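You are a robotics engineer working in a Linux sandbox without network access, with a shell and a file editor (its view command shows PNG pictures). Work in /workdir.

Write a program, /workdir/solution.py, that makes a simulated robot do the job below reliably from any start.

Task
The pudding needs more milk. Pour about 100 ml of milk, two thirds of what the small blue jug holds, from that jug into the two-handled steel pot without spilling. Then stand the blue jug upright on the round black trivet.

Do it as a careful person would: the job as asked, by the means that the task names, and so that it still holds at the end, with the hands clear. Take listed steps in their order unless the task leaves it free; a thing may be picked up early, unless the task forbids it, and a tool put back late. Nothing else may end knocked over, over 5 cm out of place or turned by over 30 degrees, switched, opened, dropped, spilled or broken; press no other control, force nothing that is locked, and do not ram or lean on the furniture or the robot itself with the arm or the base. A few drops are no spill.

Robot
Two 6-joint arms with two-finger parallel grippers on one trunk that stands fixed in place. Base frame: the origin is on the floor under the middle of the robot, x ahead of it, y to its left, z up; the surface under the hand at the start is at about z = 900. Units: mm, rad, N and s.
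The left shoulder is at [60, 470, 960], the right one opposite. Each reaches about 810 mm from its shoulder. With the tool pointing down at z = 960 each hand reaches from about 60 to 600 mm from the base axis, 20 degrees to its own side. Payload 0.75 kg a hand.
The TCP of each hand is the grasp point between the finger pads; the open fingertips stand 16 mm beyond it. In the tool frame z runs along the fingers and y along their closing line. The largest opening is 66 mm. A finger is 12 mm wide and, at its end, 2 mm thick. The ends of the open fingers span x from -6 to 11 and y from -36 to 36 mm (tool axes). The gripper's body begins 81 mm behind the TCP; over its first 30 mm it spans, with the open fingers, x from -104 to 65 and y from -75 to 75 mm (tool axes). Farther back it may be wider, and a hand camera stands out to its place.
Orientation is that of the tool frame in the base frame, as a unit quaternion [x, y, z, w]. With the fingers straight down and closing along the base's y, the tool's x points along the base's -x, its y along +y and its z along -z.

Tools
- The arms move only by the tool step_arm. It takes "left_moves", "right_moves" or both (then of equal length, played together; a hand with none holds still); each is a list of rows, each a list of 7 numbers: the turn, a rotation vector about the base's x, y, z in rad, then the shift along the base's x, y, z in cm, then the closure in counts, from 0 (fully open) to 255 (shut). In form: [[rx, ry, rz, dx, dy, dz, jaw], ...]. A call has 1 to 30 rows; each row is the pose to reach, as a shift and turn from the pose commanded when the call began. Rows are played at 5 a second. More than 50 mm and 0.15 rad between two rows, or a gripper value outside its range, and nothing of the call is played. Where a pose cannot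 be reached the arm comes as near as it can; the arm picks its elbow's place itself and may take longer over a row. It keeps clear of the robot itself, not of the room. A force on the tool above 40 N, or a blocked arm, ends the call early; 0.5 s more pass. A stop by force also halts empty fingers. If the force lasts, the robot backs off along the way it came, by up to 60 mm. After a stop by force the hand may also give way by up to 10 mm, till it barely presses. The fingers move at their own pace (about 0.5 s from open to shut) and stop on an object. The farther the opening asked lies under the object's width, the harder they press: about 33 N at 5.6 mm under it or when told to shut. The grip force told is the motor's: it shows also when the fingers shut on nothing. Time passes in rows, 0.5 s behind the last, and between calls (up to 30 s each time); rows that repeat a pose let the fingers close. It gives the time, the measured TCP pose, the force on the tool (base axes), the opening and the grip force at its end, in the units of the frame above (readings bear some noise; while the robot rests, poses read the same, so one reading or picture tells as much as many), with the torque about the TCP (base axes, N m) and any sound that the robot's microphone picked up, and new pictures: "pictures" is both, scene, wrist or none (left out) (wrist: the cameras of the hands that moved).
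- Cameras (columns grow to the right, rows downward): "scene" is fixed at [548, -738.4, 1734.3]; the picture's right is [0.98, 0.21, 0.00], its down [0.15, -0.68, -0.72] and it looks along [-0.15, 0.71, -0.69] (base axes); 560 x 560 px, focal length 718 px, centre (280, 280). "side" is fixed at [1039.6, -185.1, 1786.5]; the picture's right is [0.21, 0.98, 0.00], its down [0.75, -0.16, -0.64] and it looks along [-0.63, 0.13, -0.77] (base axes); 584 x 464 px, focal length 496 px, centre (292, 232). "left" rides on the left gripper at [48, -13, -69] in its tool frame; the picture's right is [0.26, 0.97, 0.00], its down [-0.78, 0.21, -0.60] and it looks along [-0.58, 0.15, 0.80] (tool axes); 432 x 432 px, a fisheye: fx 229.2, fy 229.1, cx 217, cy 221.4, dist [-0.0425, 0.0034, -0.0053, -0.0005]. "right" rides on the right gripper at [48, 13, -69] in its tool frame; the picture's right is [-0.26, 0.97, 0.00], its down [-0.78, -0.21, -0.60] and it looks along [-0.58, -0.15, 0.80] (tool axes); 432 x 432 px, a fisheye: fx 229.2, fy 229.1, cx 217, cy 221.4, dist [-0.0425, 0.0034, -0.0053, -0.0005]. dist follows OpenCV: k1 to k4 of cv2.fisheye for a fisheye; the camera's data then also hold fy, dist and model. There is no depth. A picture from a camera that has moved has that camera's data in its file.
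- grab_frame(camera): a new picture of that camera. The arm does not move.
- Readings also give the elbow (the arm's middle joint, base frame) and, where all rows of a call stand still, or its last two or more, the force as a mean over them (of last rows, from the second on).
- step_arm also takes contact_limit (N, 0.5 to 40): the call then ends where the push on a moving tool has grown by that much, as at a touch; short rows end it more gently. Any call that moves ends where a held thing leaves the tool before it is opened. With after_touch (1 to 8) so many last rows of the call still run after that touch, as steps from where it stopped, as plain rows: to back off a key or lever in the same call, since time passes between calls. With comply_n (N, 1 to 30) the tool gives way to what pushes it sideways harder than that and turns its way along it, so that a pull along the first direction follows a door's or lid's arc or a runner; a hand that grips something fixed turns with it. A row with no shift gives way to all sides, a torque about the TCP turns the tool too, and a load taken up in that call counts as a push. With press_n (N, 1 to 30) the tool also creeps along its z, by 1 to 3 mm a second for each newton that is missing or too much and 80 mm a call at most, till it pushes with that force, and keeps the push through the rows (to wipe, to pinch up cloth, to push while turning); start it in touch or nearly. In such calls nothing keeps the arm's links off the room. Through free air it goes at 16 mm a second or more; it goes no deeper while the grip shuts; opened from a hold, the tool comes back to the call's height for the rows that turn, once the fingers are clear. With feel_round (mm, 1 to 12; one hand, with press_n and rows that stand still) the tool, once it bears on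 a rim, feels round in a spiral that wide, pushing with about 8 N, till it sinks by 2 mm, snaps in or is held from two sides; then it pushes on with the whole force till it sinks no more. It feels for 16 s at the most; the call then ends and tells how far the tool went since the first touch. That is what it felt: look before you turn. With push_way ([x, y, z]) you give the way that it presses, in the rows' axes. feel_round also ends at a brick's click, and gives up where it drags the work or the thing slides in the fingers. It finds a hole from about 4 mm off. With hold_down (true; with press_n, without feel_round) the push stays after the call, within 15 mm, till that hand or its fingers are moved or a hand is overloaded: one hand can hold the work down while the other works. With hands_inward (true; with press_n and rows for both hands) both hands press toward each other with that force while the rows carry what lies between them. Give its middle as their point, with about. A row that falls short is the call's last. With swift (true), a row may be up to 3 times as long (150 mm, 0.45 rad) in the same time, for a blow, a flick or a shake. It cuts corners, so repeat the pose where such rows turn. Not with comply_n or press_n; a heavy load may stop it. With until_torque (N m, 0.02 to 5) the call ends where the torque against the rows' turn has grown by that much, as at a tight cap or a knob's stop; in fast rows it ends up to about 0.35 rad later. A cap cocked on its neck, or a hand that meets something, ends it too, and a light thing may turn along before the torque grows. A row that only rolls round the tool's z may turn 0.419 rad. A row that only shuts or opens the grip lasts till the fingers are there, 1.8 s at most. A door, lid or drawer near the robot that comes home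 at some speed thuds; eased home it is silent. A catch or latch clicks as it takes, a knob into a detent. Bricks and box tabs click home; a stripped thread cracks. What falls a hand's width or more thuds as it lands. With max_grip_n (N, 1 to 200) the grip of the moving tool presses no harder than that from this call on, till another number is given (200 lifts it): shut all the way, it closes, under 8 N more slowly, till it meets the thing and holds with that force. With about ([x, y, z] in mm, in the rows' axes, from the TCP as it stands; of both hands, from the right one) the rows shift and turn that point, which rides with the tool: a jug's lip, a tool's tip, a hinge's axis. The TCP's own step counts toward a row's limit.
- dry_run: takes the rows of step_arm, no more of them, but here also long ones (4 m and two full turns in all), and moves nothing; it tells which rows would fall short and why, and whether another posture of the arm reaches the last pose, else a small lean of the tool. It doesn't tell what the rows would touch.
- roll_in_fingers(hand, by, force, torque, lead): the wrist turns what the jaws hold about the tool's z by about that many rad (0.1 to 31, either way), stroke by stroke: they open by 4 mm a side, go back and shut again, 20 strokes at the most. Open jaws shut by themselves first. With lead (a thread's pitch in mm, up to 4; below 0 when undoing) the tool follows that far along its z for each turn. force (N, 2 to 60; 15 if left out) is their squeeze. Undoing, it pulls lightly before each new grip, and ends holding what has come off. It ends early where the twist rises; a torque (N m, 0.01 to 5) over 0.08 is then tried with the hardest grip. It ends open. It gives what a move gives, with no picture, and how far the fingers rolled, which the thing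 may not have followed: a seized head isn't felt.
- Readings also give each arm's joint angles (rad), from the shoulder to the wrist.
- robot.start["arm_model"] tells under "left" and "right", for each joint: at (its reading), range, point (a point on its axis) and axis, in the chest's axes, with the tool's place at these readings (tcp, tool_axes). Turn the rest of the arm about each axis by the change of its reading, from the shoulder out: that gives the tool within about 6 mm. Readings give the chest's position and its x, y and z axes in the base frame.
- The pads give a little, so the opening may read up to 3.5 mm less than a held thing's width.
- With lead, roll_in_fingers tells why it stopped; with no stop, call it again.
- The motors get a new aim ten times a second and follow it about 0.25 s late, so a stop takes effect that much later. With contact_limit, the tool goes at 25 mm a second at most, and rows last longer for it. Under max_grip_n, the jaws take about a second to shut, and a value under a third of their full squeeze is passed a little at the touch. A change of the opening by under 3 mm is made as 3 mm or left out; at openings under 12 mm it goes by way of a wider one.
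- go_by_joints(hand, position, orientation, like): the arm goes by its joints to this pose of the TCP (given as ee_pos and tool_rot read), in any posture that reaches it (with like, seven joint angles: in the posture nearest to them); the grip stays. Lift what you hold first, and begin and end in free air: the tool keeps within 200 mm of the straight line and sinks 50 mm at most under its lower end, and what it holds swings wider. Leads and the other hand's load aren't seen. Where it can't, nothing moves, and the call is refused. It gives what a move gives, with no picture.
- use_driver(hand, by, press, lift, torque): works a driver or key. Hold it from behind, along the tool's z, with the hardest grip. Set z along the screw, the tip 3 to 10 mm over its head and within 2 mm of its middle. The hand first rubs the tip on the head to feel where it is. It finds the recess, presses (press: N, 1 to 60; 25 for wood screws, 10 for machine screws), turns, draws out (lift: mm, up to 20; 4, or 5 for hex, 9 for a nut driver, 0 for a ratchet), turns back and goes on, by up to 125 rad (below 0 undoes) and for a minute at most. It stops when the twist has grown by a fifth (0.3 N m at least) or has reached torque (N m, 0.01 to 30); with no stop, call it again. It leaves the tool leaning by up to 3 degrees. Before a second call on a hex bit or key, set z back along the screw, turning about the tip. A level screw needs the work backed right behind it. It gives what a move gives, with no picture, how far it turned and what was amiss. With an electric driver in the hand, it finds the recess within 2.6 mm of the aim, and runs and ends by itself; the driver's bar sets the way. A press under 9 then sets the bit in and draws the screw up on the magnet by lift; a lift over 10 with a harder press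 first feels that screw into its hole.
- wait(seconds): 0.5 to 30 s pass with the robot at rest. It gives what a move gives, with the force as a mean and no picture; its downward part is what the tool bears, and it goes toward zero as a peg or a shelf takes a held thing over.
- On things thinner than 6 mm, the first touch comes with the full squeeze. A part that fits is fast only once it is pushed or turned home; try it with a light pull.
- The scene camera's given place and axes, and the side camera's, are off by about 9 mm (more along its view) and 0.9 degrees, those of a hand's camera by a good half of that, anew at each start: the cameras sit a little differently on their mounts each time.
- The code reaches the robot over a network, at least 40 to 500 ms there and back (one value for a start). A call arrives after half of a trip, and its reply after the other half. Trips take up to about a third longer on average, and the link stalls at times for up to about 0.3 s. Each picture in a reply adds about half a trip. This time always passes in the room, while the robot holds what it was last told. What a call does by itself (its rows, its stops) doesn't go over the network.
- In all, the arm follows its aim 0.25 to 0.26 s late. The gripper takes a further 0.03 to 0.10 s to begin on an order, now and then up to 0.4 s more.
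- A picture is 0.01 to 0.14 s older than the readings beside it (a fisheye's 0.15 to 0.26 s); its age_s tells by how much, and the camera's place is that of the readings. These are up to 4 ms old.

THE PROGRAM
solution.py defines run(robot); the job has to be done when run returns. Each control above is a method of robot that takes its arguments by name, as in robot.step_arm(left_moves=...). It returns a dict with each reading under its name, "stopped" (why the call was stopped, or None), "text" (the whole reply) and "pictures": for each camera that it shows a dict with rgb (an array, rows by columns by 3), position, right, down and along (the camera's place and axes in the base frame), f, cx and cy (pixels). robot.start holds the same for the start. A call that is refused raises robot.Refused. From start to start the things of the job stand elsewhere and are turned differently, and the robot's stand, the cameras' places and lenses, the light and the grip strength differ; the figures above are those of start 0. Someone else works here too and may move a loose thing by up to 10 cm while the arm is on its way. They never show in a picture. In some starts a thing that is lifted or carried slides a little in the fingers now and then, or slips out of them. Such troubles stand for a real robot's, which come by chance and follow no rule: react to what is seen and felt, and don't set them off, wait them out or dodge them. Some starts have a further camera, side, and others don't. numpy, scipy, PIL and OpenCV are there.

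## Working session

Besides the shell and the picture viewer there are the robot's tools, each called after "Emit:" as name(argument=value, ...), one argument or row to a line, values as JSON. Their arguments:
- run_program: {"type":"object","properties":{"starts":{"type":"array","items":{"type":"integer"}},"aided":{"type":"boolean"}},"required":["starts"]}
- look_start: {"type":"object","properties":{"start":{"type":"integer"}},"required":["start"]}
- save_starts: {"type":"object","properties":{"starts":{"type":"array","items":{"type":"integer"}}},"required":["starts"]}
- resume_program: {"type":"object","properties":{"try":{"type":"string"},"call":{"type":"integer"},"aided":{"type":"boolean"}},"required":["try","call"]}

Start 0 reads:
time_s: 0.0
left_ee_pos: [281.6, 215.3, 1208.5]
left_tool_rot: [0.001, 1.0, 0.003, -0.004]
left_contact_force: [-0.1, 0.9, -1.0]
left_wrist_torque: [-0.02, -0.02, -0.01]
left_gripper_width: 66.0
left_finger_force: 0.1
left_joint angles: [0.855, 0.073, 0.0, 0.96, 0.002, 2.115, 0.853]
left_elbow: [113.8, 409.0, 1254.8]
right_ee_pos: [300.3, -470.1, 1158.3]
right_tool_rot: [0.002, 1.0, 0.001, -0.003]
right_contact_force: [-0.3, -0.7, -0.4]
right_wrist_torque: [0.02, -0.02, 0.04]
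right_gripper_width: 66.0
right_finger_force: 0.1
right_joint angles: [-0.002, -0.337, 0.0, 1.585, 0.002, 1.901, 0.002]
right_elbow: [17.0, -470.0, 1263.0]
chest position: [0.1, -0.1, 960.1]
chest axes: [[1.0, 0.0, 0.0], [0.0, 1.0, 0.0], [0.0, 0.0, 1.0]]
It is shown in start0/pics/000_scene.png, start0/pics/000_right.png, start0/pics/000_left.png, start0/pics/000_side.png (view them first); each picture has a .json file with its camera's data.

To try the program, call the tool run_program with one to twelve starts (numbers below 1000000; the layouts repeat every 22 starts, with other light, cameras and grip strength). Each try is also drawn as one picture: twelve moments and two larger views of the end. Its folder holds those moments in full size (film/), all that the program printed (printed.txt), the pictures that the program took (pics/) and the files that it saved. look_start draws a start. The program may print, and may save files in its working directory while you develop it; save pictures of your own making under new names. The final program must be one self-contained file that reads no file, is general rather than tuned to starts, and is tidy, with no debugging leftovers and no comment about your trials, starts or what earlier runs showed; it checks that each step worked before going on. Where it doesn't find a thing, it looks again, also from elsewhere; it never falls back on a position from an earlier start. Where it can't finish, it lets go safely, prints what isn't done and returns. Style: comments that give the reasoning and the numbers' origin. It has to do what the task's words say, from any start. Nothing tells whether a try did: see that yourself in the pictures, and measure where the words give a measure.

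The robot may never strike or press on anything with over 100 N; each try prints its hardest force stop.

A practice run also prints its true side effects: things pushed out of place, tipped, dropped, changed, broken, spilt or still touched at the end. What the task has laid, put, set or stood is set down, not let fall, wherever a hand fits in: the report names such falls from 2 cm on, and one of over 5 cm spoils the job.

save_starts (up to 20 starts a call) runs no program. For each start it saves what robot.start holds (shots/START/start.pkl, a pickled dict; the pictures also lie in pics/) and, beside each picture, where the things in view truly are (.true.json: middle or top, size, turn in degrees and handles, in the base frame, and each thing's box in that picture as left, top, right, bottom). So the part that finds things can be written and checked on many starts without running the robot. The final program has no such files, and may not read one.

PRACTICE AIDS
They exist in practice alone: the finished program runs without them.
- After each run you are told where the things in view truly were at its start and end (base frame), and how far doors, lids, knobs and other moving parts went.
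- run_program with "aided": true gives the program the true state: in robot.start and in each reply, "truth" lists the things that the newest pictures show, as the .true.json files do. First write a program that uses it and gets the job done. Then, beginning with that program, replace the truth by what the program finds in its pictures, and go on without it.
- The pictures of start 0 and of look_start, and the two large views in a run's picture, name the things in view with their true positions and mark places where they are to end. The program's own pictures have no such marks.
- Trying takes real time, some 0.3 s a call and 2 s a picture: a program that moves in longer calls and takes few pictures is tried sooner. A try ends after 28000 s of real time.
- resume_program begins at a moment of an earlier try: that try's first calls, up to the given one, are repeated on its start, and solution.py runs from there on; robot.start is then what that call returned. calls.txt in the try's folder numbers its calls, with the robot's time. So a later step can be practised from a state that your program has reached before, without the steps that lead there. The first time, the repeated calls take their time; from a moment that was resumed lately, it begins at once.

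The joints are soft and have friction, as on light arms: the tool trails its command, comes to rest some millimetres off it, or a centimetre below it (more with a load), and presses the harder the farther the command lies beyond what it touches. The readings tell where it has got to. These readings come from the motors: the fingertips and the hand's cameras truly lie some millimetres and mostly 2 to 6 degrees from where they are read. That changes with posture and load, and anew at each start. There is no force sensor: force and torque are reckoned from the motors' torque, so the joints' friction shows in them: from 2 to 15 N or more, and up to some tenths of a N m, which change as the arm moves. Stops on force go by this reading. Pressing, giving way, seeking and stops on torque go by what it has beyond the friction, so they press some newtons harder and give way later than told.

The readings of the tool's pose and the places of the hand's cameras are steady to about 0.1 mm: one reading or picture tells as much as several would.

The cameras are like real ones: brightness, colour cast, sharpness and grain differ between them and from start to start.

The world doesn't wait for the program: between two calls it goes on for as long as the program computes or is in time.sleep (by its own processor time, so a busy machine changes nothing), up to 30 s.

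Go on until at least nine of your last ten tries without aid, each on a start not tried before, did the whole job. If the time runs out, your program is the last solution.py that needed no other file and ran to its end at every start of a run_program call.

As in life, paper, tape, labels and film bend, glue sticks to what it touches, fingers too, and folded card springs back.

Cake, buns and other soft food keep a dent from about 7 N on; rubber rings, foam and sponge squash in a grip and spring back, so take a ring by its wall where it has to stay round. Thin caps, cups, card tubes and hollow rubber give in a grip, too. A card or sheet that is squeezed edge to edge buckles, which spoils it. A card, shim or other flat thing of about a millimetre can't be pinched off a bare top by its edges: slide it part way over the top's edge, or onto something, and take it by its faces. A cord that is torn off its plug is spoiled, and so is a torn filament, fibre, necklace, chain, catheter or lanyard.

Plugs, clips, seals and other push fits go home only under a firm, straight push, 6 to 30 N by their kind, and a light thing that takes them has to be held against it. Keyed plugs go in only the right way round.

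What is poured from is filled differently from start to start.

```bash
cd /workdir; ls -laR . | head -50; cat start0/pics/*.json; nproc; free -g; python3 -c "import numpy, scipy, cv2, PIL; print(numpy.__version__, scipy.__version__, cv2.__version__, PIL.__version__)"; pip list 2>/dev/null
```

```text
.:
total 16
drwxr-xr-x  4 agent agent 4096 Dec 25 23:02 .
drwxr-xr-x 22 root  root  4096 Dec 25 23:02 ..
drwxr-xr-x  2 agent agent 4096 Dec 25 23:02 pics
drwxr-xr-x  3 agent agent 4096 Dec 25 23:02 start0

./pics:
total 8
drwxr-xr-x 2 agent agent 4096 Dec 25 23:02 .
drwxr-xr-x 4 agent agent 4096 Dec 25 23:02 ..

./start0:
total 12
drwxr-xr-x 3 agent agent 4096 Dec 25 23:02 .
drwxr-xr-x 4 agent agent 4096 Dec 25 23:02 ..
drwxr-xr-x 2 agent agent 4096 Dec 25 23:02 pics

./start0/pics:
total 1264
drwxr-xr-x 2 agent agent   4096 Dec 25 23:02 .
drwxr-xr-x 3 agent agent   4096 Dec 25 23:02 ..
-rw-r--r-- 1 agent agent    274 Jan  1  1970 000_left.json
-rw-r--r-- 1 agent agent 256607 Jan  1  1970 000_left.png
-rw-r--r-- 1 agent agent    276 Jan  1  1970 000_right.json
-rw-r--r-- 1 agent agent 243540 Jan  1  1970 000_right.png
-rw-r--r-- 1 agent agent    194 Jan  1  1970 000_scene.json
-rw-r--r-- 1 agent agent 402617 Jan  1  1970 000_scene.png
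-rw-r--r-- 1 agent agent    195 Jan  1  1970 000_side.json
-rw-r--r-- 1 agent agent 359820 Jan  1  1970 000_side.png
{"position": [233.9, 203.1, 1278.5], "right": [-0.2536, 0.9672, 0.0066], "down": [0.7799, 0.2004, 0.5929], "along": [0.5721, 0.1555, -0.8053], "f": 229.2, "cx": 217.0, "cy": 221.4, "fy": 229.1, "dist": [-0.0425, 0.0034, -0.0053, -0.0005], "model": "fisheye", "age_s": 0.168}{"position": [252.1, -456.8, 1227.5], "right": [0.2611, 0.9653, -0.0009], "down": [0.778, -0.2098, 0.5922], "along": [0.5715, -0.1553, -0.8058], "f": 229.2, "cx": 217.0, "cy": 221.4, "fy": 229.1, "dist": [-0.0425, 0.0034, -0.0053, -0.0005], "model": "fisheye", "age_s": 0.227}{"position": [548.0, -738.4, 1734.3], "right": [0.9777, 0.21, 0.0], "down": [0.1454, -0.6768, -0.7217], "along": [-0.1516, 0.7056, -0.6923], "f": 717.6, "cx": 280.0, "cy": 280.0, "age_s": 0.095}{"position": [1039.6, -185.1, 1786.5], "right": [0.2073, 0.9783, 0.0], "down": [0.7505, -0.159, -0.6414], "along": [-0.6275, 0.133, -0.7672], "f": 495.5, "cx": 292.0, "cy": 232.0, "age_s": 0.077}2
               total        used        free      shared  buff/cache   available
Mem:               3           0           3           0           0           3
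Swap:              0           0           0
2.3.5 1.16.1 4.12.0 12.3.0
```

View /workdir/start0/pics/000_scene.png

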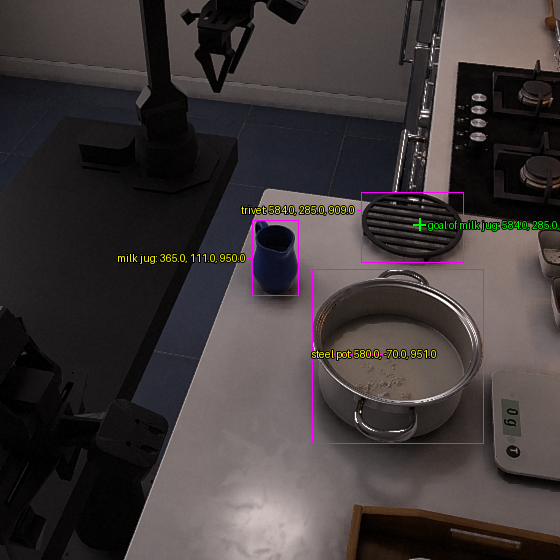

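View /workdir/start0/pics/000_side.png

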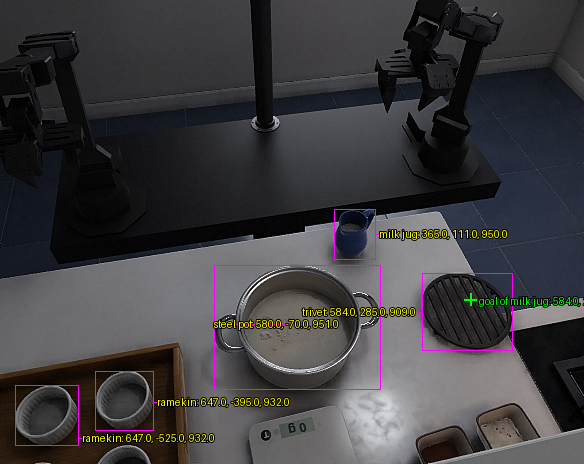

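View /workdir/start0/pics/000_left.png

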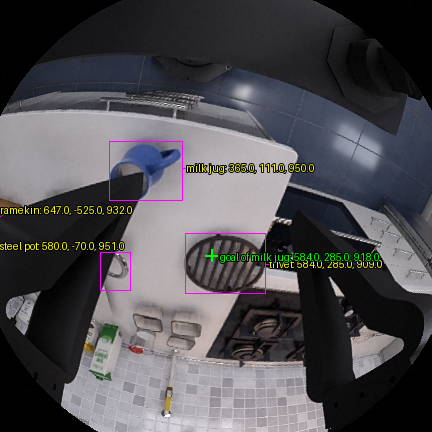

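View /workdir/start0/pics/000_right.png

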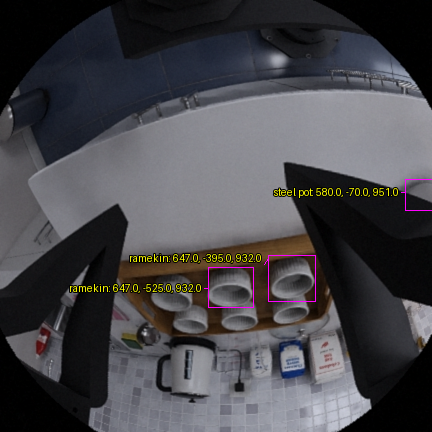

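Emit:
save_starts(
  starts=[0,1,2,3,4,5,6,7,8,9,10,11,12,13,14,15,16,17,18,19],
)

```text
shots/0: start.pkl, pics/000_scene.true.json, pics/000_right.true.json, pics/000_left.true.json, pics/000_side.true.json
shots/1: start.pkl, pics/000_scene.true.json, pics/000_right.true.json, pics/000_left.true.json, pics/000_side.true.json
shots/2: start.pkl, pics/000_scene.true.json, pics/000_right.true.json, pics/000_left.true.json, pics/000_side.true.json
shots/3: start.pkl, pics/000_scene.true.json, pics/000_right.true.json, pics/000_left.true.json, pics/000_side.true.json
shots/4: start.pkl, pics/000_scene.true.json, pics/000_right.true.json, pics/000_left.true.json, pics/000_side.true.json
shots/5: start.pkl, pics/000_scene.true.json, pics/000_right.true.json, pics/000_left.true.json, pics/000_side.true.json
shots/6: start.pkl, pics/000_scene.true.json, pics/000_right.true.json, pics/000_left.true.json, pics/000_side.true.json
shots/7: start.pkl, pics/000_scene.true.json, pics/000_right.true.json, pics/000_left.true.json, pics/000_side.true.json
shots/8: start.pkl, pics/000_scene.true.json, pics/000_right.true.json, pics/000_left.true.json, pics/000_side.true.json
shots/9: start.pkl, pics/000_scene.true.json, pics/000_right.true.json, pics/000_left.true.json, pics/000_side.true.json
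shots/10: start.pkl, pics/000_scene.true.json, pics/000_right.true.json, pics/000_left.true.json, pics/000_side.true.json
shots/11: start.pkl, pics/000_scene.true.json, pics/000_right.true.json, pics/000_left.true.json, pics/000_side.true.json
shots/12: start.pkl, pics/000_scene.true.json, pics/000_right.true.json, pics/000_left.true.json, pics/000_side.true.json
shots/13: start.pkl, pics/000_scene.true.json, pics/000_right.true.json, pics/000_left.true.json, pics/000_side.true.json
shots/14: start.pkl, pics/000_scene.true.json, pics/000_right.true.json, pics/000_left.true.json, pics/000_side.true.json
shots/15: start.pkl, pics/000_scene.true.json, pics/000_right.true.json, pics/000_left.true.json, pics/000_side.true.json
shots/16: start.pkl, pics/000_scene.true.json, pics/000_right.true.json, pics/000_left.true.json, pics/000_side.true.json
shots/17: start.pkl, pics/000_scene.true.json, pics/000_right.true.json, pics/000_left.true.json, pics/000_side.true.json
shots/18: start.pkl, pics/000_scene.true.json, pics/000_right.true.json, pics/000_left.true.json, pics/000_side.true.json
shots/19: start.pkl, pics/000_scene.true.json, pics/000_right.true.json, pics/000_left.true.json, pics/000_side.true.json
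```

Emit:
save_starts(
  starts=[20,21,22,23,24,25,26,27,28,29,30,31,32,33,34,35,36,37,38,39],
)

```text
shots/20: start.pkl, pics/000_scene.true.json, pics/000_right.true.json, pics/000_left.true.json, pics/000_side.true.json
shots/21: start.pkl, pics/000_scene.true.json, pics/000_right.true.json, pics/000_left.true.json, pics/000_side.true.json
shots/22: start.pkl, pics/000_scene.true.json, pics/000_right.true.json, pics/000_left.true.json, pics/000_side.true.json
shots/23: start.pkl, pics/000_scene.true.json, pics/000_right.true.json, pics/000_left.true.json, pics/000_side.true.json
shots/24: start.pkl, pics/000_scene.true.json, pics/000_right.true.json, pics/000_left.true.json, pics/000_side.true.json
shots/25: start.pkl, pics/000_scene.true.json, pics/000_right.true.json, pics/000_left.true.json, pics/000_side.true.json
shots/26: start.pkl, pics/000_scene.true.json, pics/000_right.true.json, pics/000_left.true.json, pics/000_side.true.json
shots/27: start.pkl, pics/000_scene.true.json, pics/000_right.true.json, pics/000_left.true.json, pics/000_side.true.json
shots/28: start.pkl, pics/000_scene.true.json, pics/000_right.true.json, pics/000_left.true.json, pics/000_side.true.json
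shots/29: start.pkl, pics/000_scene.true.json, pics/000_right.true.json, pics/000_left.true.json, pics/000_side.true.json
shots/30: start.pkl, pics/000_scene.true.json, pics/000_right.true.json, pics/000_left.true.json, pics/000_side.true.json
shots/31: start.pkl, pics/000_scene.true.json, pics/000_right.true.json, pics/000_left.true.json, pics/000_side.true.json
shots/32: start.pkl, pics/000_scene.true.json, pics/000_right.true.json, pics/000_left.true.json, pics/000_side.true.json
shots/33: start.pkl, pics/000_scene.true.json, pics/000_right.true.json, pics/000_left.true.json, pics/000_side.true.json
shots/34: start.pkl, pics/000_scene.true.json, pics/000_right.true.json, pics/000_left.true.json, pics/000_side.true.json
shots/35: start.pkl, pics/000_scene.true.json, pics/000_right.true.json, pics/000_left.true.json, pics/000_side.true.json
shots/36: start.pkl, pics/000_scene.true.json, pics/000_right.true.json, pics/000_left.true.json, pics/000_side.true.json
shots/37: start.pkl, pics/000_scene.true.json, pics/000_right.true.json, pics/000_left.true.json, pics/000_side.true.json
shots/38: start.pkl, pics/000_scene.true.json, pics/000_right.true.json, pics/000_left.true.json, pics/000_side.true.json
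shots/39: start.pkl, pics/000_scene.true.json, pics/000_right.true.json, pics/000_left.true.json, pics/000_side.true.json
```

```bash
cd /workdir; ls shots/0 shots/0/pics; cat shots/0/pics/000_scene.true.json; echo; cat shots/0/pics/000_side.true.json; echo; python3 -c "
import pickle
s=pickle.load(open('shots/0/start.pkl','rb'))
for k,v in s.items():
    if k=='pictures':
        for c,p in v.items(): print(c,{a:(b if a!='rgb' else b.shape) for a,b in p.items()})
    else: print(k,':',v)
"
```

```text
shots/0:
pics
start.pkl

shots/0/pics:
000_left.json
000_left.png
000_left.true.json
000_right.json
000_right.png
000_right.true.json
000_scene.json
000_scene.png
000_scene.true.json
000_side.json
000_side.png
000_side.true.json
{"time_s": 0.0, "things": [{"name": "milk jug", "centre": [365.0, 111.0, 950.0], "size": [115.0, 75.0, 100.0], "yaw": 125.0, "tilt": 0, "foot_top_z": [900.0, 1000.0], "handles": [[334.0, 155.0, 964.0]], "box": [252, 220, 298, 295]}, {"name": "steel pot", "centre": [580.0, -70.0, 951.0], "size": [313.0, 231.0, 101.0], "yaw": -90.0, "tilt": 0, "foot_top_z": [900.0, 1001.0], "box": [312, 269, 483, 443]}, {"name": "trivet", "top": [584.0, 285.0, 918.0], "size": [122.0, 122.0], "yaw": 0.0}, {"name": "ramekin", "centre": [647.0, -525.0, 932.0], "size": [90.0, 88.0, 46.0], "yaw": -53.0, "tilt": 0, "foot_top_z": [909.0, 955.0]}, {"name": "ramekin", "centre": [647.0, -395.0, 932.0], "size": [90.0, 88.0, 46.0], "yaw": -90.0, "tilt": 0, "foot_top_z": [909.0, 955.0]}, {"name": "trivet", "centre": [584.0, 285.0, 909.0], "size": [180.0, 180.0, 18.0], "yaw": 0.0, "tilt": 0, "foot_top_z": [900.0, 918.0], "box": [361, 192, 463, 262]}]}
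{"time_s": 0.0, "things": [{"name": "milk jug", "centre": [365.0, 111.0, 950.0], "size": [115.0, 75.0, 100.0], "yaw": 125.0, "tilt": 0, "foot_top_z": [900.0, 1000.0], "handles": [[334.0, 155.0, 964.0]], "box": [334, 209, 375, 259]}, {"name": "steel pot", "centre": [580.0, -70.0, 951.0], "size": [313.0, 231.0, 101.0], "yaw": -90.0, "tilt": 0, "foot_top_z": [900.0, 1001.0], "box": [214, 265, 380, 389]}, {"name": "trivet", "top": [584.0, 285.0, 918.0], "size": [122.0, 122.0], "yaw": 0.0}, {"name": "ramekin", "centre": [647.0, -525.0, 932.0], "size": [90.0, 88.0, 46.0], "yaw": -53.0, "tilt": 0, "foot_top_z": [909.0, 955.0], "box": [15, 385, 78, 445]}, {"name": "ramekin", "centre": [647.0, -395.0, 932.0], "size": [90.0, 88.0, 46.0], "yaw": -90.0, "tilt": 0, "foot_top_z": [909.0, 955.0], "box": [95, 371, 153, 430]}, {"name": "trivet", "centre": [584.0, 285.0, 909.0], "size": [180.0, 180.0, 18.0], "yaw": 0.0, "tilt": 0, "foot_top_z": [900.0, 918.0], "box": [422, 273, 512, 350]}]}
stopped : None
text : time_s: 0.0
left_ee_pos: [281.6, 215.3, 1208.5]
left_tool_rot: [0.001, 1.0, 0.003, -0.004]
left_contact_force: [-0.1, 0.9, -1.0]
left_wrist_torque: [-0.02, -0.02, -0.01]
left_gripper_width: 66.0
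left_finger_force: 0.1
left_joint angles: [0.855, 0.073, 0.0, 0.96, 0.002, 2.115, 0.853]
left_elbow: [113.8, 409.0, 1254.8]
right_ee_pos: [300.3, -470.1, 1158.3]
right_tool_rot: [0.002, 1.0, 0.001, -0.003]
right_contact_force: [-0.3, -0.7, -0.4]
right_wrist_torque: [0.02, -0.02, 0.04]
right_gripper_width: 66.0
right_finger_force: 0.1
right_joint angles: [-0.002, -0.337, 0.0, 1.585, 0.002, 1.901, 0.002]
right_elbow: [17.0, -470.0, 1263.0]
chest position: [0.1, -0.1, 960.1]
chest axes: [[1.0, 0.0, 0.0], [0.0, 1.0, 0.0], [0.0, 0.0, 1.0]]
time_s : 0.0
left_ee_pos : [281.6, 215.3, 1208.5]
left_tool_rot : [0.001, 1.0, 0.003, -0.004]
left_contact_force : [-0.1, 0.9, -1.0]
left_wrist_torque : [-0.02, -0.02, -0.01]
left_gripper_width : 66.0
left_finger_force : 0.1
left_joint angles : [0.855, 0.073, 0.0, 0.96, 0.002, 2.115, 0.853]
left_elbow : [113.8, 409.0, 1254.8]
right_ee_pos : [300.3, -470.1, 1158.3]
right_tool_rot : [0.002, 1.0, 0.001, -0.003]
right_contact_force : [-0.3, -0.7, -0.4]
right_wrist_torque : [0.02, -0.02, 0.04]
right_gripper_width : 66.0
right_finger_force : 0.1
right_joint angles : [-0.002, -0.337, 0.0, 1.585, 0.002, 1.901, 0.002]
right_elbow : [17.0, -470.0, 1263.0]
chest position : [0.1, -0.1, 960.1]
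chest axes : [[1.0, 0.0, 0.0], [0.0, 1.0, 0.0], [0.0, 0.0, 1.0]]
scene {'position': array([ 548. , -738.4, 1734.3]), 'right': array([0.9777, 0.21  , 0.    ]), 'down': array([ 0.1454, -0.6768, -0.7217]), 'along': array([-0.1516,  0.7056, -0.6923]), 'f': 717.6, 'cx': 280.0, 'cy': 280.0, 'age_s': 0.095, 'rgb': (560, 560, 3)}
right {'position': array([ 252.1, -456.8, 1227.5]), 'right': array([ 2.611e-01,  9.653e-01, -9.000e-04]), 'down': array([ 0.778 , -0.2098,  0.5922]), 'along': array([ 0.5715, -0.1553, -0.8058]), 'f': 229.2, 'cx': 217.0, 'cy': 221.4, 'fy': 229.1, 'dist': array([-0.0425,  0.0034, -0.0053, -0.0005]), 'model': 'fisheye', 'age_s': 0.227, 'rgb': (432, 432, 3)}
left {'position': array([ 233.9,  203.1, 1278.5]), 'right': array([-0.2536,  0.9672,  0.0066]), 'down': array([0.7799, 0.2004, 0.5929]), 'along': array([ 0.5721,  0.1555, -0.8053]), 'f': 229.2, 'cx': 217.0, 'cy': 221.4, 'fy': 229.1, 'dist': array([-0.0425,  0.0034, -0.0053, -0.0005]), 'model': 'fisheye', 'age_s': 0.168, 'rgb': (432, 432, 3)}
side {'position': array([1039.6, -185.1, 1786.5]), 'right': array([0.2073, 0.9783, 0.    ]), 'down': array([ 0.7505, -0.159 , -0.6414]), 'along': array([-0.6275,  0.133 , -0.7672]), 'f': 495.5, 'cx': 292.0, 'cy': 232.0, 'age_s': 0.077, 'rgb': (464, 584, 3)}
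arm_model : {'left': {'at': [0.85451, 0.07365, 0.0, 0.9608, 0.00192, 2.11604, 0.85347], 'range': [[-3.05433, 3.05433], [-1.81514, 1.22173], [0.0, 0.0], [0.03491, 3.10669], [-3.05433, 3.05433], [-1.8326, 2.19911], [-3.05433, 3.05433]], 'point': [[60.0, 470.0, -48.0], [60.0, 470.0, 0.0], [60.0, 470.0, 0.0], [113.5, 408.5, 294.8], [226.4, 278.9, 397.0], [282.8, 214.0, 448.1], [282.1, 214.6, 343.4]], 'axis': [[0.0, 0.0, -1.0], [0.7542, 0.6566, 0.0], [0.0, 0.0, 0.0], [0.7542, 0.6566, 0.0], [-0.5644, 0.6483, -0.511], [0.7549, 0.6559, -0.0016], [0.0071, -0.0057, 1.0]], 'slides': [False, False, False, False, False, False, False], 'tcp': [281.5, 215.2, 248.4], 'tool_axes': [[-1.0, 0.0011, 0.0063], [0.0011, 1.0, 0.0057], [-0.0063, 0.0057, -1.0]]}, 'right': {'at': [-0.00122, -0.33667, 0.0, 1.58406, 0.00105, 1.90066, 0.00209], 'range': [[-3.05433, 3.05433], [-1.81514, 1.22173], [0.0, 0.0], [0.03491, 3.10669], [-3.05433, 3.05433], [-1.8326, 2.19911], [-3.05433, 3.05433]], 'point': [[60.0, -470.0, -48.1], [60.0, -470.0, 0.0], [60.0, -470.0, 0.0], [17.1, -470.0, 302.8], [206.7, -470.2, 366.4], [301.5, -470.3, 398.2], [300.9, -470.2, 293.4]], 'axis': [[0.0, 0.0, 1.0], [0.0011, 1.0, 0.0], [0.0, 0.0, 0.0], [0.0011, 1.0, 0.0], [0.9481, -0.0011, 0.3179], [0.0008, 1.0, 0.001], [-0.0065, 0.0011, -1.0]], 'slides': [False, False, False, False, False, False, False], 'tcp': [300.3, -470.1, 198.4], 'tool_axes': [[-1.0, 0.0036, 0.0057], [0.0036, 1.0, 0.001], [-0.0057, 0.001, -1.0]]}}
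```

```bash
cd /workdir; mkdir -p dev; cat > dev/summ.py <<'E'
import pickle, json, glob, numpy as np, cv2
for i in range(40):
    s=pickle.load(open(f'shots/{i}/start.pkl','rb'))
    th={}
    for f in glob.glob(f'shots/{i}/pics/*.true.json'):
        for t in json.load(open(f))['things']:
            if 'centre' in t: th[t['name']]=t
    j=th.get('milk jug');p=th.get('steel pot');t=th.get('trivet')
    print(i,list(s['pictures']),'jug',j['centre'],j['size'],j['yaw'],j.get('handles'),'pot',p['centre'],p['size'],p['yaw'],'triv',t and t['centre'],t and t['size'], [k for k in th if k not in('milk jug','steel pot','trivet')])
    print('     L',s['left_ee_pos'],'R',s['right_ee_pos'],'chest',s['chest position'], 'scene',s['pictures']['scene']['position'], s['pictures']['scene']['f'], s['pictures']['scene']['rgb'].shape, 'side',s['pictures']['side']['position'] if 'side' in s['pictures'] else None)
E
python3 dev/summ.py
cat > dev/mont.py <<'E'
import sys, cv2, numpy as np, pickle
def mont(ims, cols, size=None):
    if size: ims=[cv2.resize(i,size,interpolation=cv2.INTER_AREA) for i in ims]
    h=max(i.shape[0] for i in ims); w=max(i.shape[1] for i in ims)
    rows=(len(ims)+cols-1)//cols
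    out=np.zeros((rows*h,cols*w,3),np.uint8)
    for k,i in enumerate(ims):
        out[(k//cols)*h:(k//cols)*h+i.shape[0],(k%cols)*w:(k%cols)*w+i.shape[1]]=i
    return out
if __name__=='__main__':
    for a in (0,12):
        ims=[]
        for i in range(a,a+12):
            s=pickle.load(open(f'shots/{i}/start.pkl','rb'))
            im=s['pictures']['scene']['rgb'][:,:,::-1].copy()
            cv2.putText(im,str(i),(10,30),0,1,(0,255,255),2)
            ims.append(im)
        cv2.imwrite(f'dev/m_scene{a}.png',mont(ims,4,(440,440)))
E
python3 dev/mont.py
```

```text
0 ['scene', 'right', 'left', 'side'] jug [365.0, 111.0, 950.0] [115.0, 75.0, 100.0] 125.0 [[334.0, 155.0, 964.0]] pot [580.0, -70.0, 951.0] [313.0, 231.0, 101.0] -90.0 triv [584.0, 285.0, 909.0] [180.0, 180.0, 18.0] ['ramekin']
     L [281.6, 215.3, 1208.5] R [300.3, -470.1, 1158.3] chest [0.1, -0.1, 960.1] scene [ 548.  -738.4 1734.3] 717.6 (560, 560, 3) side [1039.6 -185.1 1786.5]
1 ['scene', 'right', 'left', 'side'] jug [326.0, 171.0, 950.0] [115.0, 75.0, 100.0] 116.0 [[303.0, 219.0, 964.0]] pot [530.0, -70.0, 951.0] [313.0, 231.0, 101.0] -90.0 triv [582.0, 215.0, 909.0] [180.0, 180.0, 18.0] ['ramekin', 'wooden tray']
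     L [305.1, 180.3, 1207.1] R [300.2, -470.1, 1158.9] chest [0.1, -0.1, 960.0] scene [ 855.7 -693.  1585.3] 549.8 (560, 560, 3) side [ 493.7  989.  1747. ]
2 ['scene', 'right', 'left', 'side'] jug [345.0, -11.0, 950.0] [115.0, 75.0, 100.0] 92.0 [[343.0, 42.0, 964.0]] pot [530.0, -120.0, 951.0] [313.0, 231.0, 101.0] -90.0 triv [561.0, 206.0, 909.0] [180.0, 180.0, 18.0] ['ramekin', 'front right knob', 'oven temperature dial', 'back right knob', 'back left knob']
     L [300.0, 469.9, 1158.1] R [300.6, -469.9, 1158.5] chest [0.0, -0.0, 960.0] scene [ 432.7  793.6 1591.6] 668.1 (560, 560, 3) side [ 992.5 -315.4 1727.8]
3 ['scene', 'right', 'left', 'side'] jug [287.0, 252.0, 950.0] [115.0, 75.0, 100.0] 76.0 [[301.0, 303.0, 964.0]] pot [524.0, -60.0, 951.0] [313.0, 231.0, 101.0] 94.0 triv [550.0, 282.0, 909.0] [180.0, 180.0, 18.0] ['ramekin', 'wooden tray']
     L [300.3, 292.4, 1208.4] R [300.7, -469.9, 1158.5] chest [0.1, -0.2, 960.0] scene [ 919.6  -77.7 1859.4] 487.9 (560, 560, 3) side [-591.5  384.3 1871.8]
4 ['scene', 'right', 'left', 'side'] jug [322.0, 145.0, 950.0] [115.0, 75.0, 100.0] -103.0 [[310.0, 93.0, 964.0]] pot [530.0, -70.0, 951.0] [313.0, 231.0, 101.0] -90.0 triv [560.0, 246.0, 909.0] [180.0, 180.0, 18.0] ['ramekin', 'wooden tray']
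     L [300.2, 188.1, 1208.3] R [300.6, -470.4, 1158.8] chest [-0.0, -0.0, 960.0] scene [1007.2 -964.5 1737.7] 769.3 (560, 560, 3) side [-311.7  345.3 1569.8]
5 ['scene', 'right', 'left', 'side'] jug [436.0, 242.0, 950.0] [115.0, 75.0, 100.0] -88.0 [[438.0, 189.0, 964.0]] pot [517.0, -31.0, 951.0] [313.0, 231.0, 101.0] -81.0 triv [594.0, 324.0, 909.0] [180.0, 180.0, 18.0] ['ramekin', 'wooden tray']
     L [296.1, 296.7, 1208.8] R [300.3, -469.8, 1158.8] chest [-0.1, 0.0, 960.1] scene [ 380.4 1082.1 1754.1] 769.3 (560, 560, 3) side [ 767.1 -750.3 1630.3]
6 ['scene', 'right', 'left', 'side'] jug [294.0, 162.0, 950.0] [115.0, 75.0, 100.0] -118.0 [[269.0, 115.0, 964.0]] pot [530.0, -70.0, 951.0] [313.0, 231.0, 101.0] -90.0 triv [619.0, 235.0, 909.0] [180.0, 180.0, 18.0] ['ramekin', 'wooden tray']
     L [282.6, 214.5, 1208.1] R [300.4, -469.7, 1157.9] chest [-0.0, 0.0, 959.8] scene [ 745.2 -885.3 2034.5] 769.3 (560, 560, 3) side [ 976.7 -302.  1784.9]
7 ['scene', 'right', 'left', 'side'] jug [445.0, 123.0, 950.0] [115.0, 75.0, 100.0] -103.0 [[433.0, 71.0, 964.0]] pot [580.0, -120.0, 951.0] [313.0, 231.0, 101.0] -90.0 triv None None ['ramekin']
     L [299.8, 469.9, 1157.6] R [300.7, -470.4, 1157.9] chest [0.2, 0.0, 960.0] scene [ 855.8 -410.2 1877.9] 592.4 (560, 560, 3) side [ 764.1  679.8 1704.2]
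8 ['scene', 'right', 'left', 'side'] jug [295.0, -27.0, 950.0] [115.0, 75.0, 100.0] 177.0 [[242.0, -24.0, 964.0]] pot [530.0, -120.0, 951.0] [313.0, 231.0, 101.0] -90.0 triv [550.0, 195.0, 909.0] [180.0, 180.0, 18.0] ['ramekin', 'front right knob', 'oven temperature dial', 'back right knob', 'back left knob', 'wooden tray']
     L [300.3, 470.5, 1157.9] R [300.3, -469.8, 1158.5] chest [-0.1, 0.1, 960.1] scene [ 839.1  591.6 1626.1] 485.8 (560, 560, 3) side [-324.2 -820.9 1815.8]
9 ['scene', 'right', 'left', 'side'] jug [415.0, 203.0, 950.0] [115.0, 75.0, 100.0] -129.0 [[382.0, 162.0, 964.0]] pot [528.0, -51.0, 951.0] [313.0, 231.0, 101.0] -90.0 triv None None ['ramekin', 'wooden tray']
     L [273.4, 225.9, 1208.7] R [300.0, -470.2, 1158.5] chest [-0.1, -0.1, 960.0] scene [ 297.4 -798.8 1656.5] 769.3 (560, 560, 3) side [1017.2 -918.1 1856.6]
10 ['scene', 'right', 'left', 'side'] jug [340.0, 128.0, 950.0] [115.0, 75.0, 100.0] -122.0 [[312.0, 82.0, 964.0]] pot [530.0, -20.0, 951.0] [313.0, 231.0, 101.0] -90.0 triv [578.0, 297.0, 909.0] [180.0, 180.0, 18.0] ['ramekin', 'wooden tray']
     L [289.8, 203.9, 1207.9] R [300.3, -470.0, 1158.5] chest [-0.0, 0.0, 960.0] scene [ 871.  -263.6 1893.2] 465.6 (560, 560, 3) side [ 165.5 -530.  1894.4]
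11 ['scene', 'right', 'left', 'side'] jug [299.0, 29.0, 950.0] [115.0, 75.0, 100.0] -82.0 [[306.0, -24.0, 964.0]] pot [528.0, -118.0, 951.0] [313.0, 231.0, 101.0] 95.0 triv [544.0, 201.0, 909.0] [180.0, 180.0, 18.0] ['ramekin', 'oven temperature dial', 'front right knob', 'wooden tray', 'back right knob']
     L [300.5, 469.8, 1158.0] R [300.9, -470.1, 1158.4] chest [-0.0, 0.0, 960.1] scene [ 944.1 -242.6 1767.4] 452.5 (560, 560, 3) side [ 108.  -598.6 1776.9]
12 ['scene', 'right', 'left', 'side'] jug [377.0, 150.0, 950.0] [115.0, 75.0, 100.0] -86.0 [[381.0, 97.0, 964.0]] pot [532.0, -85.0, 951.0] [313.0, 231.0, 101.0] 89.0 triv [605.0, 209.0, 909.0] [180.0, 180.0, 18.0] ['ramekin', 'wooden tray']
     L [277.3, 221.0, 1208.1] R [300.7, -469.9, 1158.4] chest [0.1, 0.0, 960.0] scene [ 969.  -313.6 1785.4] 488.5 (560, 560, 3) side [ 100.4 -889.3 2041.7]
13 ['scene', 'right', 'left', 'side'] jug [404.0, 173.0, 950.0] [115.0, 75.0, 100.0] -144.0 [[361.0, 142.0, 964.0]] pot [580.0, -70.0, 951.0] [313.0, 231.0, 101.0] -90.0 triv None None ['ramekin']
     L [274.9, 223.5, 1208.8] R [300.9, -470.3, 1158.4] chest [0.2, -0.1, 960.0] scene [ 976.6 -620.2 2116.2] 769.3 (560, 560, 3) side [ 423.4  666.  1571.3]
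14 ['scene', 'right', 'left', 'side'] jug [345.0, 129.0, 950.0] [115.0, 75.0, 100.0] -84.0 [[350.0, 76.0, 964.0]] pot [530.0, -120.0, 951.0] [313.0, 231.0, 101.0] -90.0 triv [556.0, 227.0, 909.0] [180.0, 180.0, 18.0] ['ramekin', 'front right knob', 'oven temperature dial', 'back right knob', 'back left knob', 'wooden tray']
     L [300.3, 470.7, 1158.3] R [300.3, -469.9, 1158.4] chest [-0.0, -0.0, 960.0] scene [ 792.2 -681.8 1576.4] 545.9 (560, 560, 3) side [ 241.3 -556.9 1848.5]
15 ['scene', 'right', 'left', 'side'] jug [370.0, 233.0, 950.0] [115.0, 75.0, 100.0] -103.0 [[358.0, 181.0, 964.0]] pot [530.0, -20.0, 951.0] [313.0, 231.0, 101.0] -90.0 triv [598.0, 275.0, 909.0] [180.0, 180.0, 18.0] ['ramekin', 'wooden tray']
     L [272.4, 227.5, 1208.3] R [300.7, -469.9, 1158.1] chest [0.1, 0.0, 959.8] scene [ 412.3 -725.3 1765.8] 769.3 (560, 560, 3) side [1018.3 -306.  1764.9]
16 ['scene', 'right', 'left', 'side'] jug [306.0, 164.0, 950.0] [115.0, 75.0, 100.0] -72.0 [[322.0, 113.0, 964.0]] pot [522.0, -106.0, 951.0] [313.0, 231.0, 101.0] -89.0 triv [512.0, 241.0, 909.0] [180.0, 180.0, 18.0] ['ramekin', 'wooden tray']
     L [280.8, 216.5, 1208.1] R [300.3, -470.2, 1158.8] chest [-0.0, -0.0, 960.1] scene [   3.5 -645.2 1730.6] 605.6 (560, 560, 3) side [ 838.  -374.4 1820. ]
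17 ['scene', 'right', 'left', 'side'] jug [353.0, 198.0, 950.0] [115.0, 75.0, 100.0] 34.0 [[397.0, 228.0, 964.0]] pot [530.0, -70.0, 951.0] [313.0, 231.0, 101.0] -90.0 triv [591.0, 221.0, 909.0] [180.0, 180.0, 18.0] ['ramekin', 'wooden tray']
     L [285.2, 210.3, 1208.5] R [300.6, -470.3, 1158.1] chest [0.0, -0.0, 960.1] scene [ 811.1 -687.3 1643.5] 561.5 (560, 560, 3) side [ 987.6   51.4 1787.3]
18 ['scene', 'right', 'left', 'side'] jug [370.0, 75.0, 950.0] [115.0, 75.0, 100.0] -128.0 [[337.0, 33.0, 964.0]] pot [580.0, -20.0, 951.0] [313.0, 231.0, 101.0] -90.0 triv None None ['ramekin']
     L [270.6, 228.9, 1208.6] R [300.4, -469.8, 1158.4] chest [-0.0, -0.1, 960.2] scene [ 515.2 -765.1 1729.3] 714.5 (560, 560, 3) side [ 323.3  851.  2026.7]
19 ['scene', 'right', 'left', 'side'] jug [289.0, 269.0, 950.0] [115.0, 75.0, 100.0] 85.0 [[294.0, 322.0, 964.0]] pot [530.0, -70.0, 951.0] [313.0, 231.0, 101.0] -90.0 triv [537.0, 268.0, 909.0] [180.0, 180.0, 18.0] ['ramekin', 'wooden tray']
     L [262.8, 238.0, 1208.8] R [300.4, -470.4, 1158.9] chest [-0.0, 0.1, 960.0] scene [-269.4  369.4 1644.2] 561.6 (560, 560, 3) side [ 489.2  567.3 1775.9]
20 ['scene', 'right', 'left', 'side'] jug [366.0, 143.0, 950.0] [115.0, 75.0, 100.0] 130.0 [[332.0, 184.0, 964.0]] pot [530.0, -120.0, 951.0] [313.0, 231.0, 101.0] -90.0 triv None None ['ramekin', 'front right knob', 'oven temperature dial', 'back right knob', 'back left knob', 'wooden tray']
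     L [300.5, 470.0, 1158.2] R [300.5, -469.8, 1158.3] chest [0.1, 0.0, 960.1] scene [ 820.1 -478.2 1798.6] 614.9 (560, 560, 3) side [ 443.7  633.6 1798.9]
21 ['scene', 'right', 'left', 'side'] jug [342.0, 76.0, 950.0] [115.0, 75.0, 100.0] -74.0 [[356.0, 24.0, 964.0]] pot [530.0, -70.0, 951.0] [313.0, 231.0, 101.0] -90.0 triv None None ['ramekin', 'wooden tray']
     L [251.5, 144.8, 1207.9] R [300.6, -469.9, 1158.2] chest [0.1, -0.1, 959.9] scene [1000.5 -930.4 1814.3] 769.3 (560, 560, 3) side [ 200.4  691.1 1592.5]
22 ['scene', 'right', 'left', 'side'] jug [365.0, 111.0, 950.0] [115.0, 75.0, 100.0] 125.0 [[334.0, 155.0, 964.0]] pot [580.0, -70.0, 951.0] [313.0, 231.0, 101.0] -90.0 triv [584.0, 285.0, 909.0] [180.0, 180.0, 18.0] ['ramekin']
     L [286.4, 209.1, 1208.3] R [300.3, -470.2, 1158.5] chest [-0.0, -0.0, 960.1] scene [ 923.3 -853.  1977.2] 769.3 (560, 560, 3) side [1042.7 -197.2 1781. ]
23 ['scene', 'right', 'left', 'side'] jug [326.0, 171.0, 950.0] [115.0, 75.0, 100.0] 116.0 [[303.0, 219.0, 964.0]] pot [530.0, -70.0, 951.0] [313.0, 231.0, 101.0] -90.0 triv [582.0, 215.0, 909.0] [180.0, 180.0, 18.0] ['ramekin', 'wooden tray']
     L [278.7, 219.4, 1208.2] R [300.3, -470.0, 1158.5] chest [-0.1, -0.1, 960.0] scene [ 261.8 -600.6 1860.3] 699.9 (560, 560, 3) side [ 931.1 -475.7 1718. ]
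24 ['scene', 'right', 'left', 'side'] jug [345.0, -11.0, 950.0] [115.0, 75.0, 100.0] 92.0 [[343.0, 42.0, 964.0]] pot [530.0, -120.0, 951.0] [313.0, 231.0, 101.0] -90.0 triv [561.0, 206.0, 909.0] [180.0, 180.0, 18.0] ['ramekin', 'front right knob', 'oven temperature dial', 'back right knob', 'back left knob']
     L [300.0, 469.9, 1158.2] R [300.6, -469.9, 1158.6] chest [0.1, 0.1, 959.8] scene [ 587.8  685.9 1704.4] 673.1 (560, 560, 3) side [ 884.7 -161.8 1875.1]
25 ['scene', 'right', 'left', 'side'] jug [287.0, 252.0, 950.0] [115.0, 75.0, 100.0] 76.0 [[301.0, 303.0, 964.0]] pot [524.0, -60.0, 951.0] [313.0, 231.0, 101.0] 94.0 triv [550.0, 282.0, 909.0] [180.0, 180.0, 18.0] ['ramekin', 'wooden tray']
     L [292.4, 299.2, 1208.5] R [300.5, -469.7, 1158.7] chest [-0.0, -0.1, 959.9] scene [  794.6 -1014.6  1840.2] 769.3 (560, 560, 3) side [ 151.4 -592.5 1857.3]
26 ['scene', 'right', 'left', 'side'] jug [322.0, 145.0, 950.0] [115.0, 75.0, 100.0] -103.0 [[310.0, 93.0, 964.0]] pot [530.0, -70.0, 951.0] [313.0, 231.0, 101.0] -90.0 triv [560.0, 246.0, 909.0] [180.0, 180.0, 18.0] ['ramekin', 'wooden tray']
     L [296.0, 194.7, 1208.4] R [300.4, -470.5, 1158.5] chest [0.1, 0.1, 960.2] scene [  45.5 -650.2 1754. ] 646.8 (560, 560, 3) side [ 434.9  585.2 1753.1]
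27 ['scene', 'right', 'left', 'side'] jug [436.0, 242.0, 950.0] [115.0, 75.0, 100.0] -88.0 [[438.0, 189.0, 964.0]] pot [517.0, -31.0, 951.0] [313.0, 231.0, 101.0] -81.0 triv [594.0, 324.0, 909.0] [180.0, 180.0, 18.0] ['ramekin', 'wooden tray']
     L [310.4, 281.4, 1208.9] R [300.3, -469.8, 1158.6] chest [0.0, -0.1, 959.9] scene [1014.6  -26.1 1860.8] 492.7 (560, 560, 3) side [ 443.1 -574.8 1894.2]
28 ['scene', 'right', 'left', 'side'] jug [294.0, 162.0, 950.0] [115.0, 75.0, 100.0] -118.0 [[269.0, 115.0, 964.0]] pot [530.0, -70.0, 951.0] [313.0, 231.0, 101.0] -90.0 triv [619.0, 235.0, 909.0] [180.0, 180.0, 18.0] ['ramekin', 'wooden tray']
     L [296.7, 194.6, 1207.4] R [300.4, -470.1, 1157.8] chest [-0.0, -0.0, 960.1] scene [ 512.7 -662.3 1824.4] 684.3 (560, 560, 3) side [ 958.6   58.6 1823.9]
29 ['scene', 'right', 'left', 'side'] jug [445.0, 123.0, 950.0] [115.0, 75.0, 100.0] -103.0 [[433.0, 71.0, 964.0]] pot [580.0, -120.0, 951.0] [313.0, 231.0, 101.0] -90.0 triv None None ['ramekin']
     L [251.4, 145.4, 1207.6] R [300.7, -470.4, 1158.1] chest [0.1, -0.1, 960.0] scene [ 1047.4 -1111.   2279.4] 769.3 (560, 560, 3) side [ 849.6 -771.3 1564.9]
30 ['scene', 'right', 'left', 'side'] jug [295.0, -27.0, 950.0] [115.0, 75.0, 100.0] 177.0 [[242.0, -24.0, 964.0]] pot [530.0, -120.0, 951.0] [313.0, 231.0, 101.0] -90.0 triv [550.0, 195.0, 909.0] [180.0, 180.0, 18.0] ['ramekin', 'wooden tray']
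     L [252.6, 143.6, 1206.7] R [300.3, -470.3, 1158.4] chest [0.1, 0.0, 960.1] scene [ 994.5 -282.1 1714.8] 496.9 (560, 560, 3) side [ 827.2 -951.5 1892.3]
31 ['scene', 'right', 'left', 'side'] jug [415.0, 203.0, 950.0] [115.0, 75.0, 100.0] -129.0 [[382.0, 162.0, 964.0]] pot [528.0, -51.0, 951.0] [313.0, 231.0, 101.0] -90.0 triv [619.0, 268.0, 909.0] [180.0, 180.0, 18.0] ['ramekin', 'wooden tray']
     L [308.7, 283.5, 1208.7] R [300.0, -470.0, 1158.6] chest [0.1, -0.2, 959.9] scene [ 356.6 -609.7 1860.1] 769.3 (560, 560, 3) side [ 966.5   70.2 1859. ]
32 ['scene', 'right', 'left', 'side'] jug [340.0, 128.0, 950.0] [115.0, 75.0, 100.0] -122.0 [[312.0, 82.0, 964.0]] pot [530.0, -20.0, 951.0] [313.0, 231.0, 101.0] -90.0 triv [578.0, 297.0, 909.0] [180.0, 180.0, 18.0] ['ramekin', 'wooden tray']
     L [290.7, 202.7, 1207.8] R [300.4, -470.1, 1158.5] chest [-0.1, 0.2, 960.0] scene [ 619.8 -684.6 1763.2] 695.5 (560, 560, 3) side [ 104.5  715.4 1587.1]
33 ['scene', 'right', 'left', 'side'] jug [299.0, 29.0, 950.0] [115.0, 75.0, 100.0] -82.0 [[306.0, -24.0, 964.0]] pot [528.0, -118.0, 951.0] [313.0, 231.0, 101.0] 95.0 triv [544.0, 201.0, 909.0] [180.0, 180.0, 18.0] ['ramekin', 'oven temperature dial', 'front right knob', 'wooden tray', 'back right knob']
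     L [300.1, 469.8, 1158.2] R [300.8, -470.1, 1158.5] chest [0.2, -0.1, 959.9] scene [-165.9  408.  1764.4] 658.2 (560, 560, 3) side [ 799.3 -796.  2004.9]
34 ['scene', 'right', 'left', 'side'] jug [377.0, 150.0, 950.0] [115.0, 75.0, 100.0] -86.0 [[381.0, 97.0, 964.0]] pot [532.0, -85.0, 951.0] [313.0, 231.0, 101.0] 89.0 triv [605.0, 209.0, 909.0] [180.0, 180.0, 18.0] ['ramekin', 'wooden tray']
     L [280.0, 217.8, 1208.1] R [300.6, -469.9, 1158.5] chest [-0.1, 0.1, 960.0] scene [ 285.8 -633.9 1836.5] 742.5 (560, 560, 3) side [9.4100e+02 1.5000e+00 1.8353e+03]
35 ['scene', 'right', 'left', 'side'] jug [404.0, 173.0, 950.0] [115.0, 75.0, 100.0] -144.0 [[361.0, 142.0, 964.0]] pot [580.0, -70.0, 951.0] [313.0, 231.0, 101.0] -90.0 triv None None ['ramekin']
     L [282.1, 214.7, 1209.2] R [300.8, -470.4, 1158.4] chest [-0.1, 0.2, 960.0] scene [ 353.9 -650.7 1822.5] 753.5 (560, 560, 3) side [ 521.4  448.8 1820.7]
36 ['scene', 'right', 'left', 'side'] jug [345.0, 129.0, 950.0] [115.0, 75.0, 100.0] -84.0 [[350.0, 76.0, 964.0]] pot [530.0, -120.0, 951.0] [313.0, 231.0, 101.0] -90.0 triv [556.0, 227.0, 909.0] [180.0, 180.0, 18.0] ['ramekin', 'front right knob', 'oven temperature dial', 'back right knob', 'back left knob', 'wooden tray']
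     L [300.4, 470.7, 1158.4] R [300.4, -469.8, 1158.4] chest [0.0, 0.0, 959.9] scene [ 967.1   98.9 1820.8] 450.8 (560, 560, 3) side [-119.2  350.  1821.6]
37 ['scene', 'right', 'left', 'side'] jug [370.0, 233.0, 950.0] [115.0, 75.0, 100.0] -103.0 [[358.0, 181.0, 964.0]] pot [530.0, -20.0, 951.0] [313.0, 231.0, 101.0] -90.0 triv [598.0, 275.0, 909.0] [180.0, 180.0, 18.0] ['ramekin', 'wooden tray']
     L [266.1, 234.8, 1208.0] R [300.4, -469.8, 1158.2] chest [-0.1, 0.1, 960.0] scene [ 627.2 -626.3 1819.3] 662.5 (560, 560, 3) side [ 408.   580.6 1786. ]
38 ['scene', 'right', 'left', 'side'] jug [306.0, 164.0, 950.0] [115.0, 75.0, 100.0] -72.0 [[322.0, 113.0, 964.0]] pot [522.0, -106.0, 951.0] [313.0, 231.0, 101.0] -89.0 triv [512.0, 241.0, 909.0] [180.0, 180.0, 18.0] ['ramekin', 'wooden tray']
     L [272.5, 227.1, 1208.5] R [300.3, -470.4, 1158.8] chest [0.1, -0.0, 960.0] scene [ 872.6 -643.1 1584.8] 553.5 (560, 560, 3) side [ 372.6  559.1 1760.8]
39 ['scene', 'right', 'left', 'side'] jug [353.0, 198.0, 950.0] [115.0, 75.0, 100.0] 34.0 [[397.0, 228.0, 964.0]] pot [530.0, -70.0, 951.0] [313.0, 231.0, 101.0] -90.0 triv [591.0, 221.0, 909.0] [180.0, 180.0, 18.0] ['ramekin', 'wooden tray']
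     L [269.1, 230.1, 1208.9] R [300.5, -470.2, 1158.0] chest [0.0, -0.1, 960.1] scene [ 363.1 -688.3 1795.7] 769.3 (560, 560, 3) side [ 960.3 -701.4 2052.9]
```

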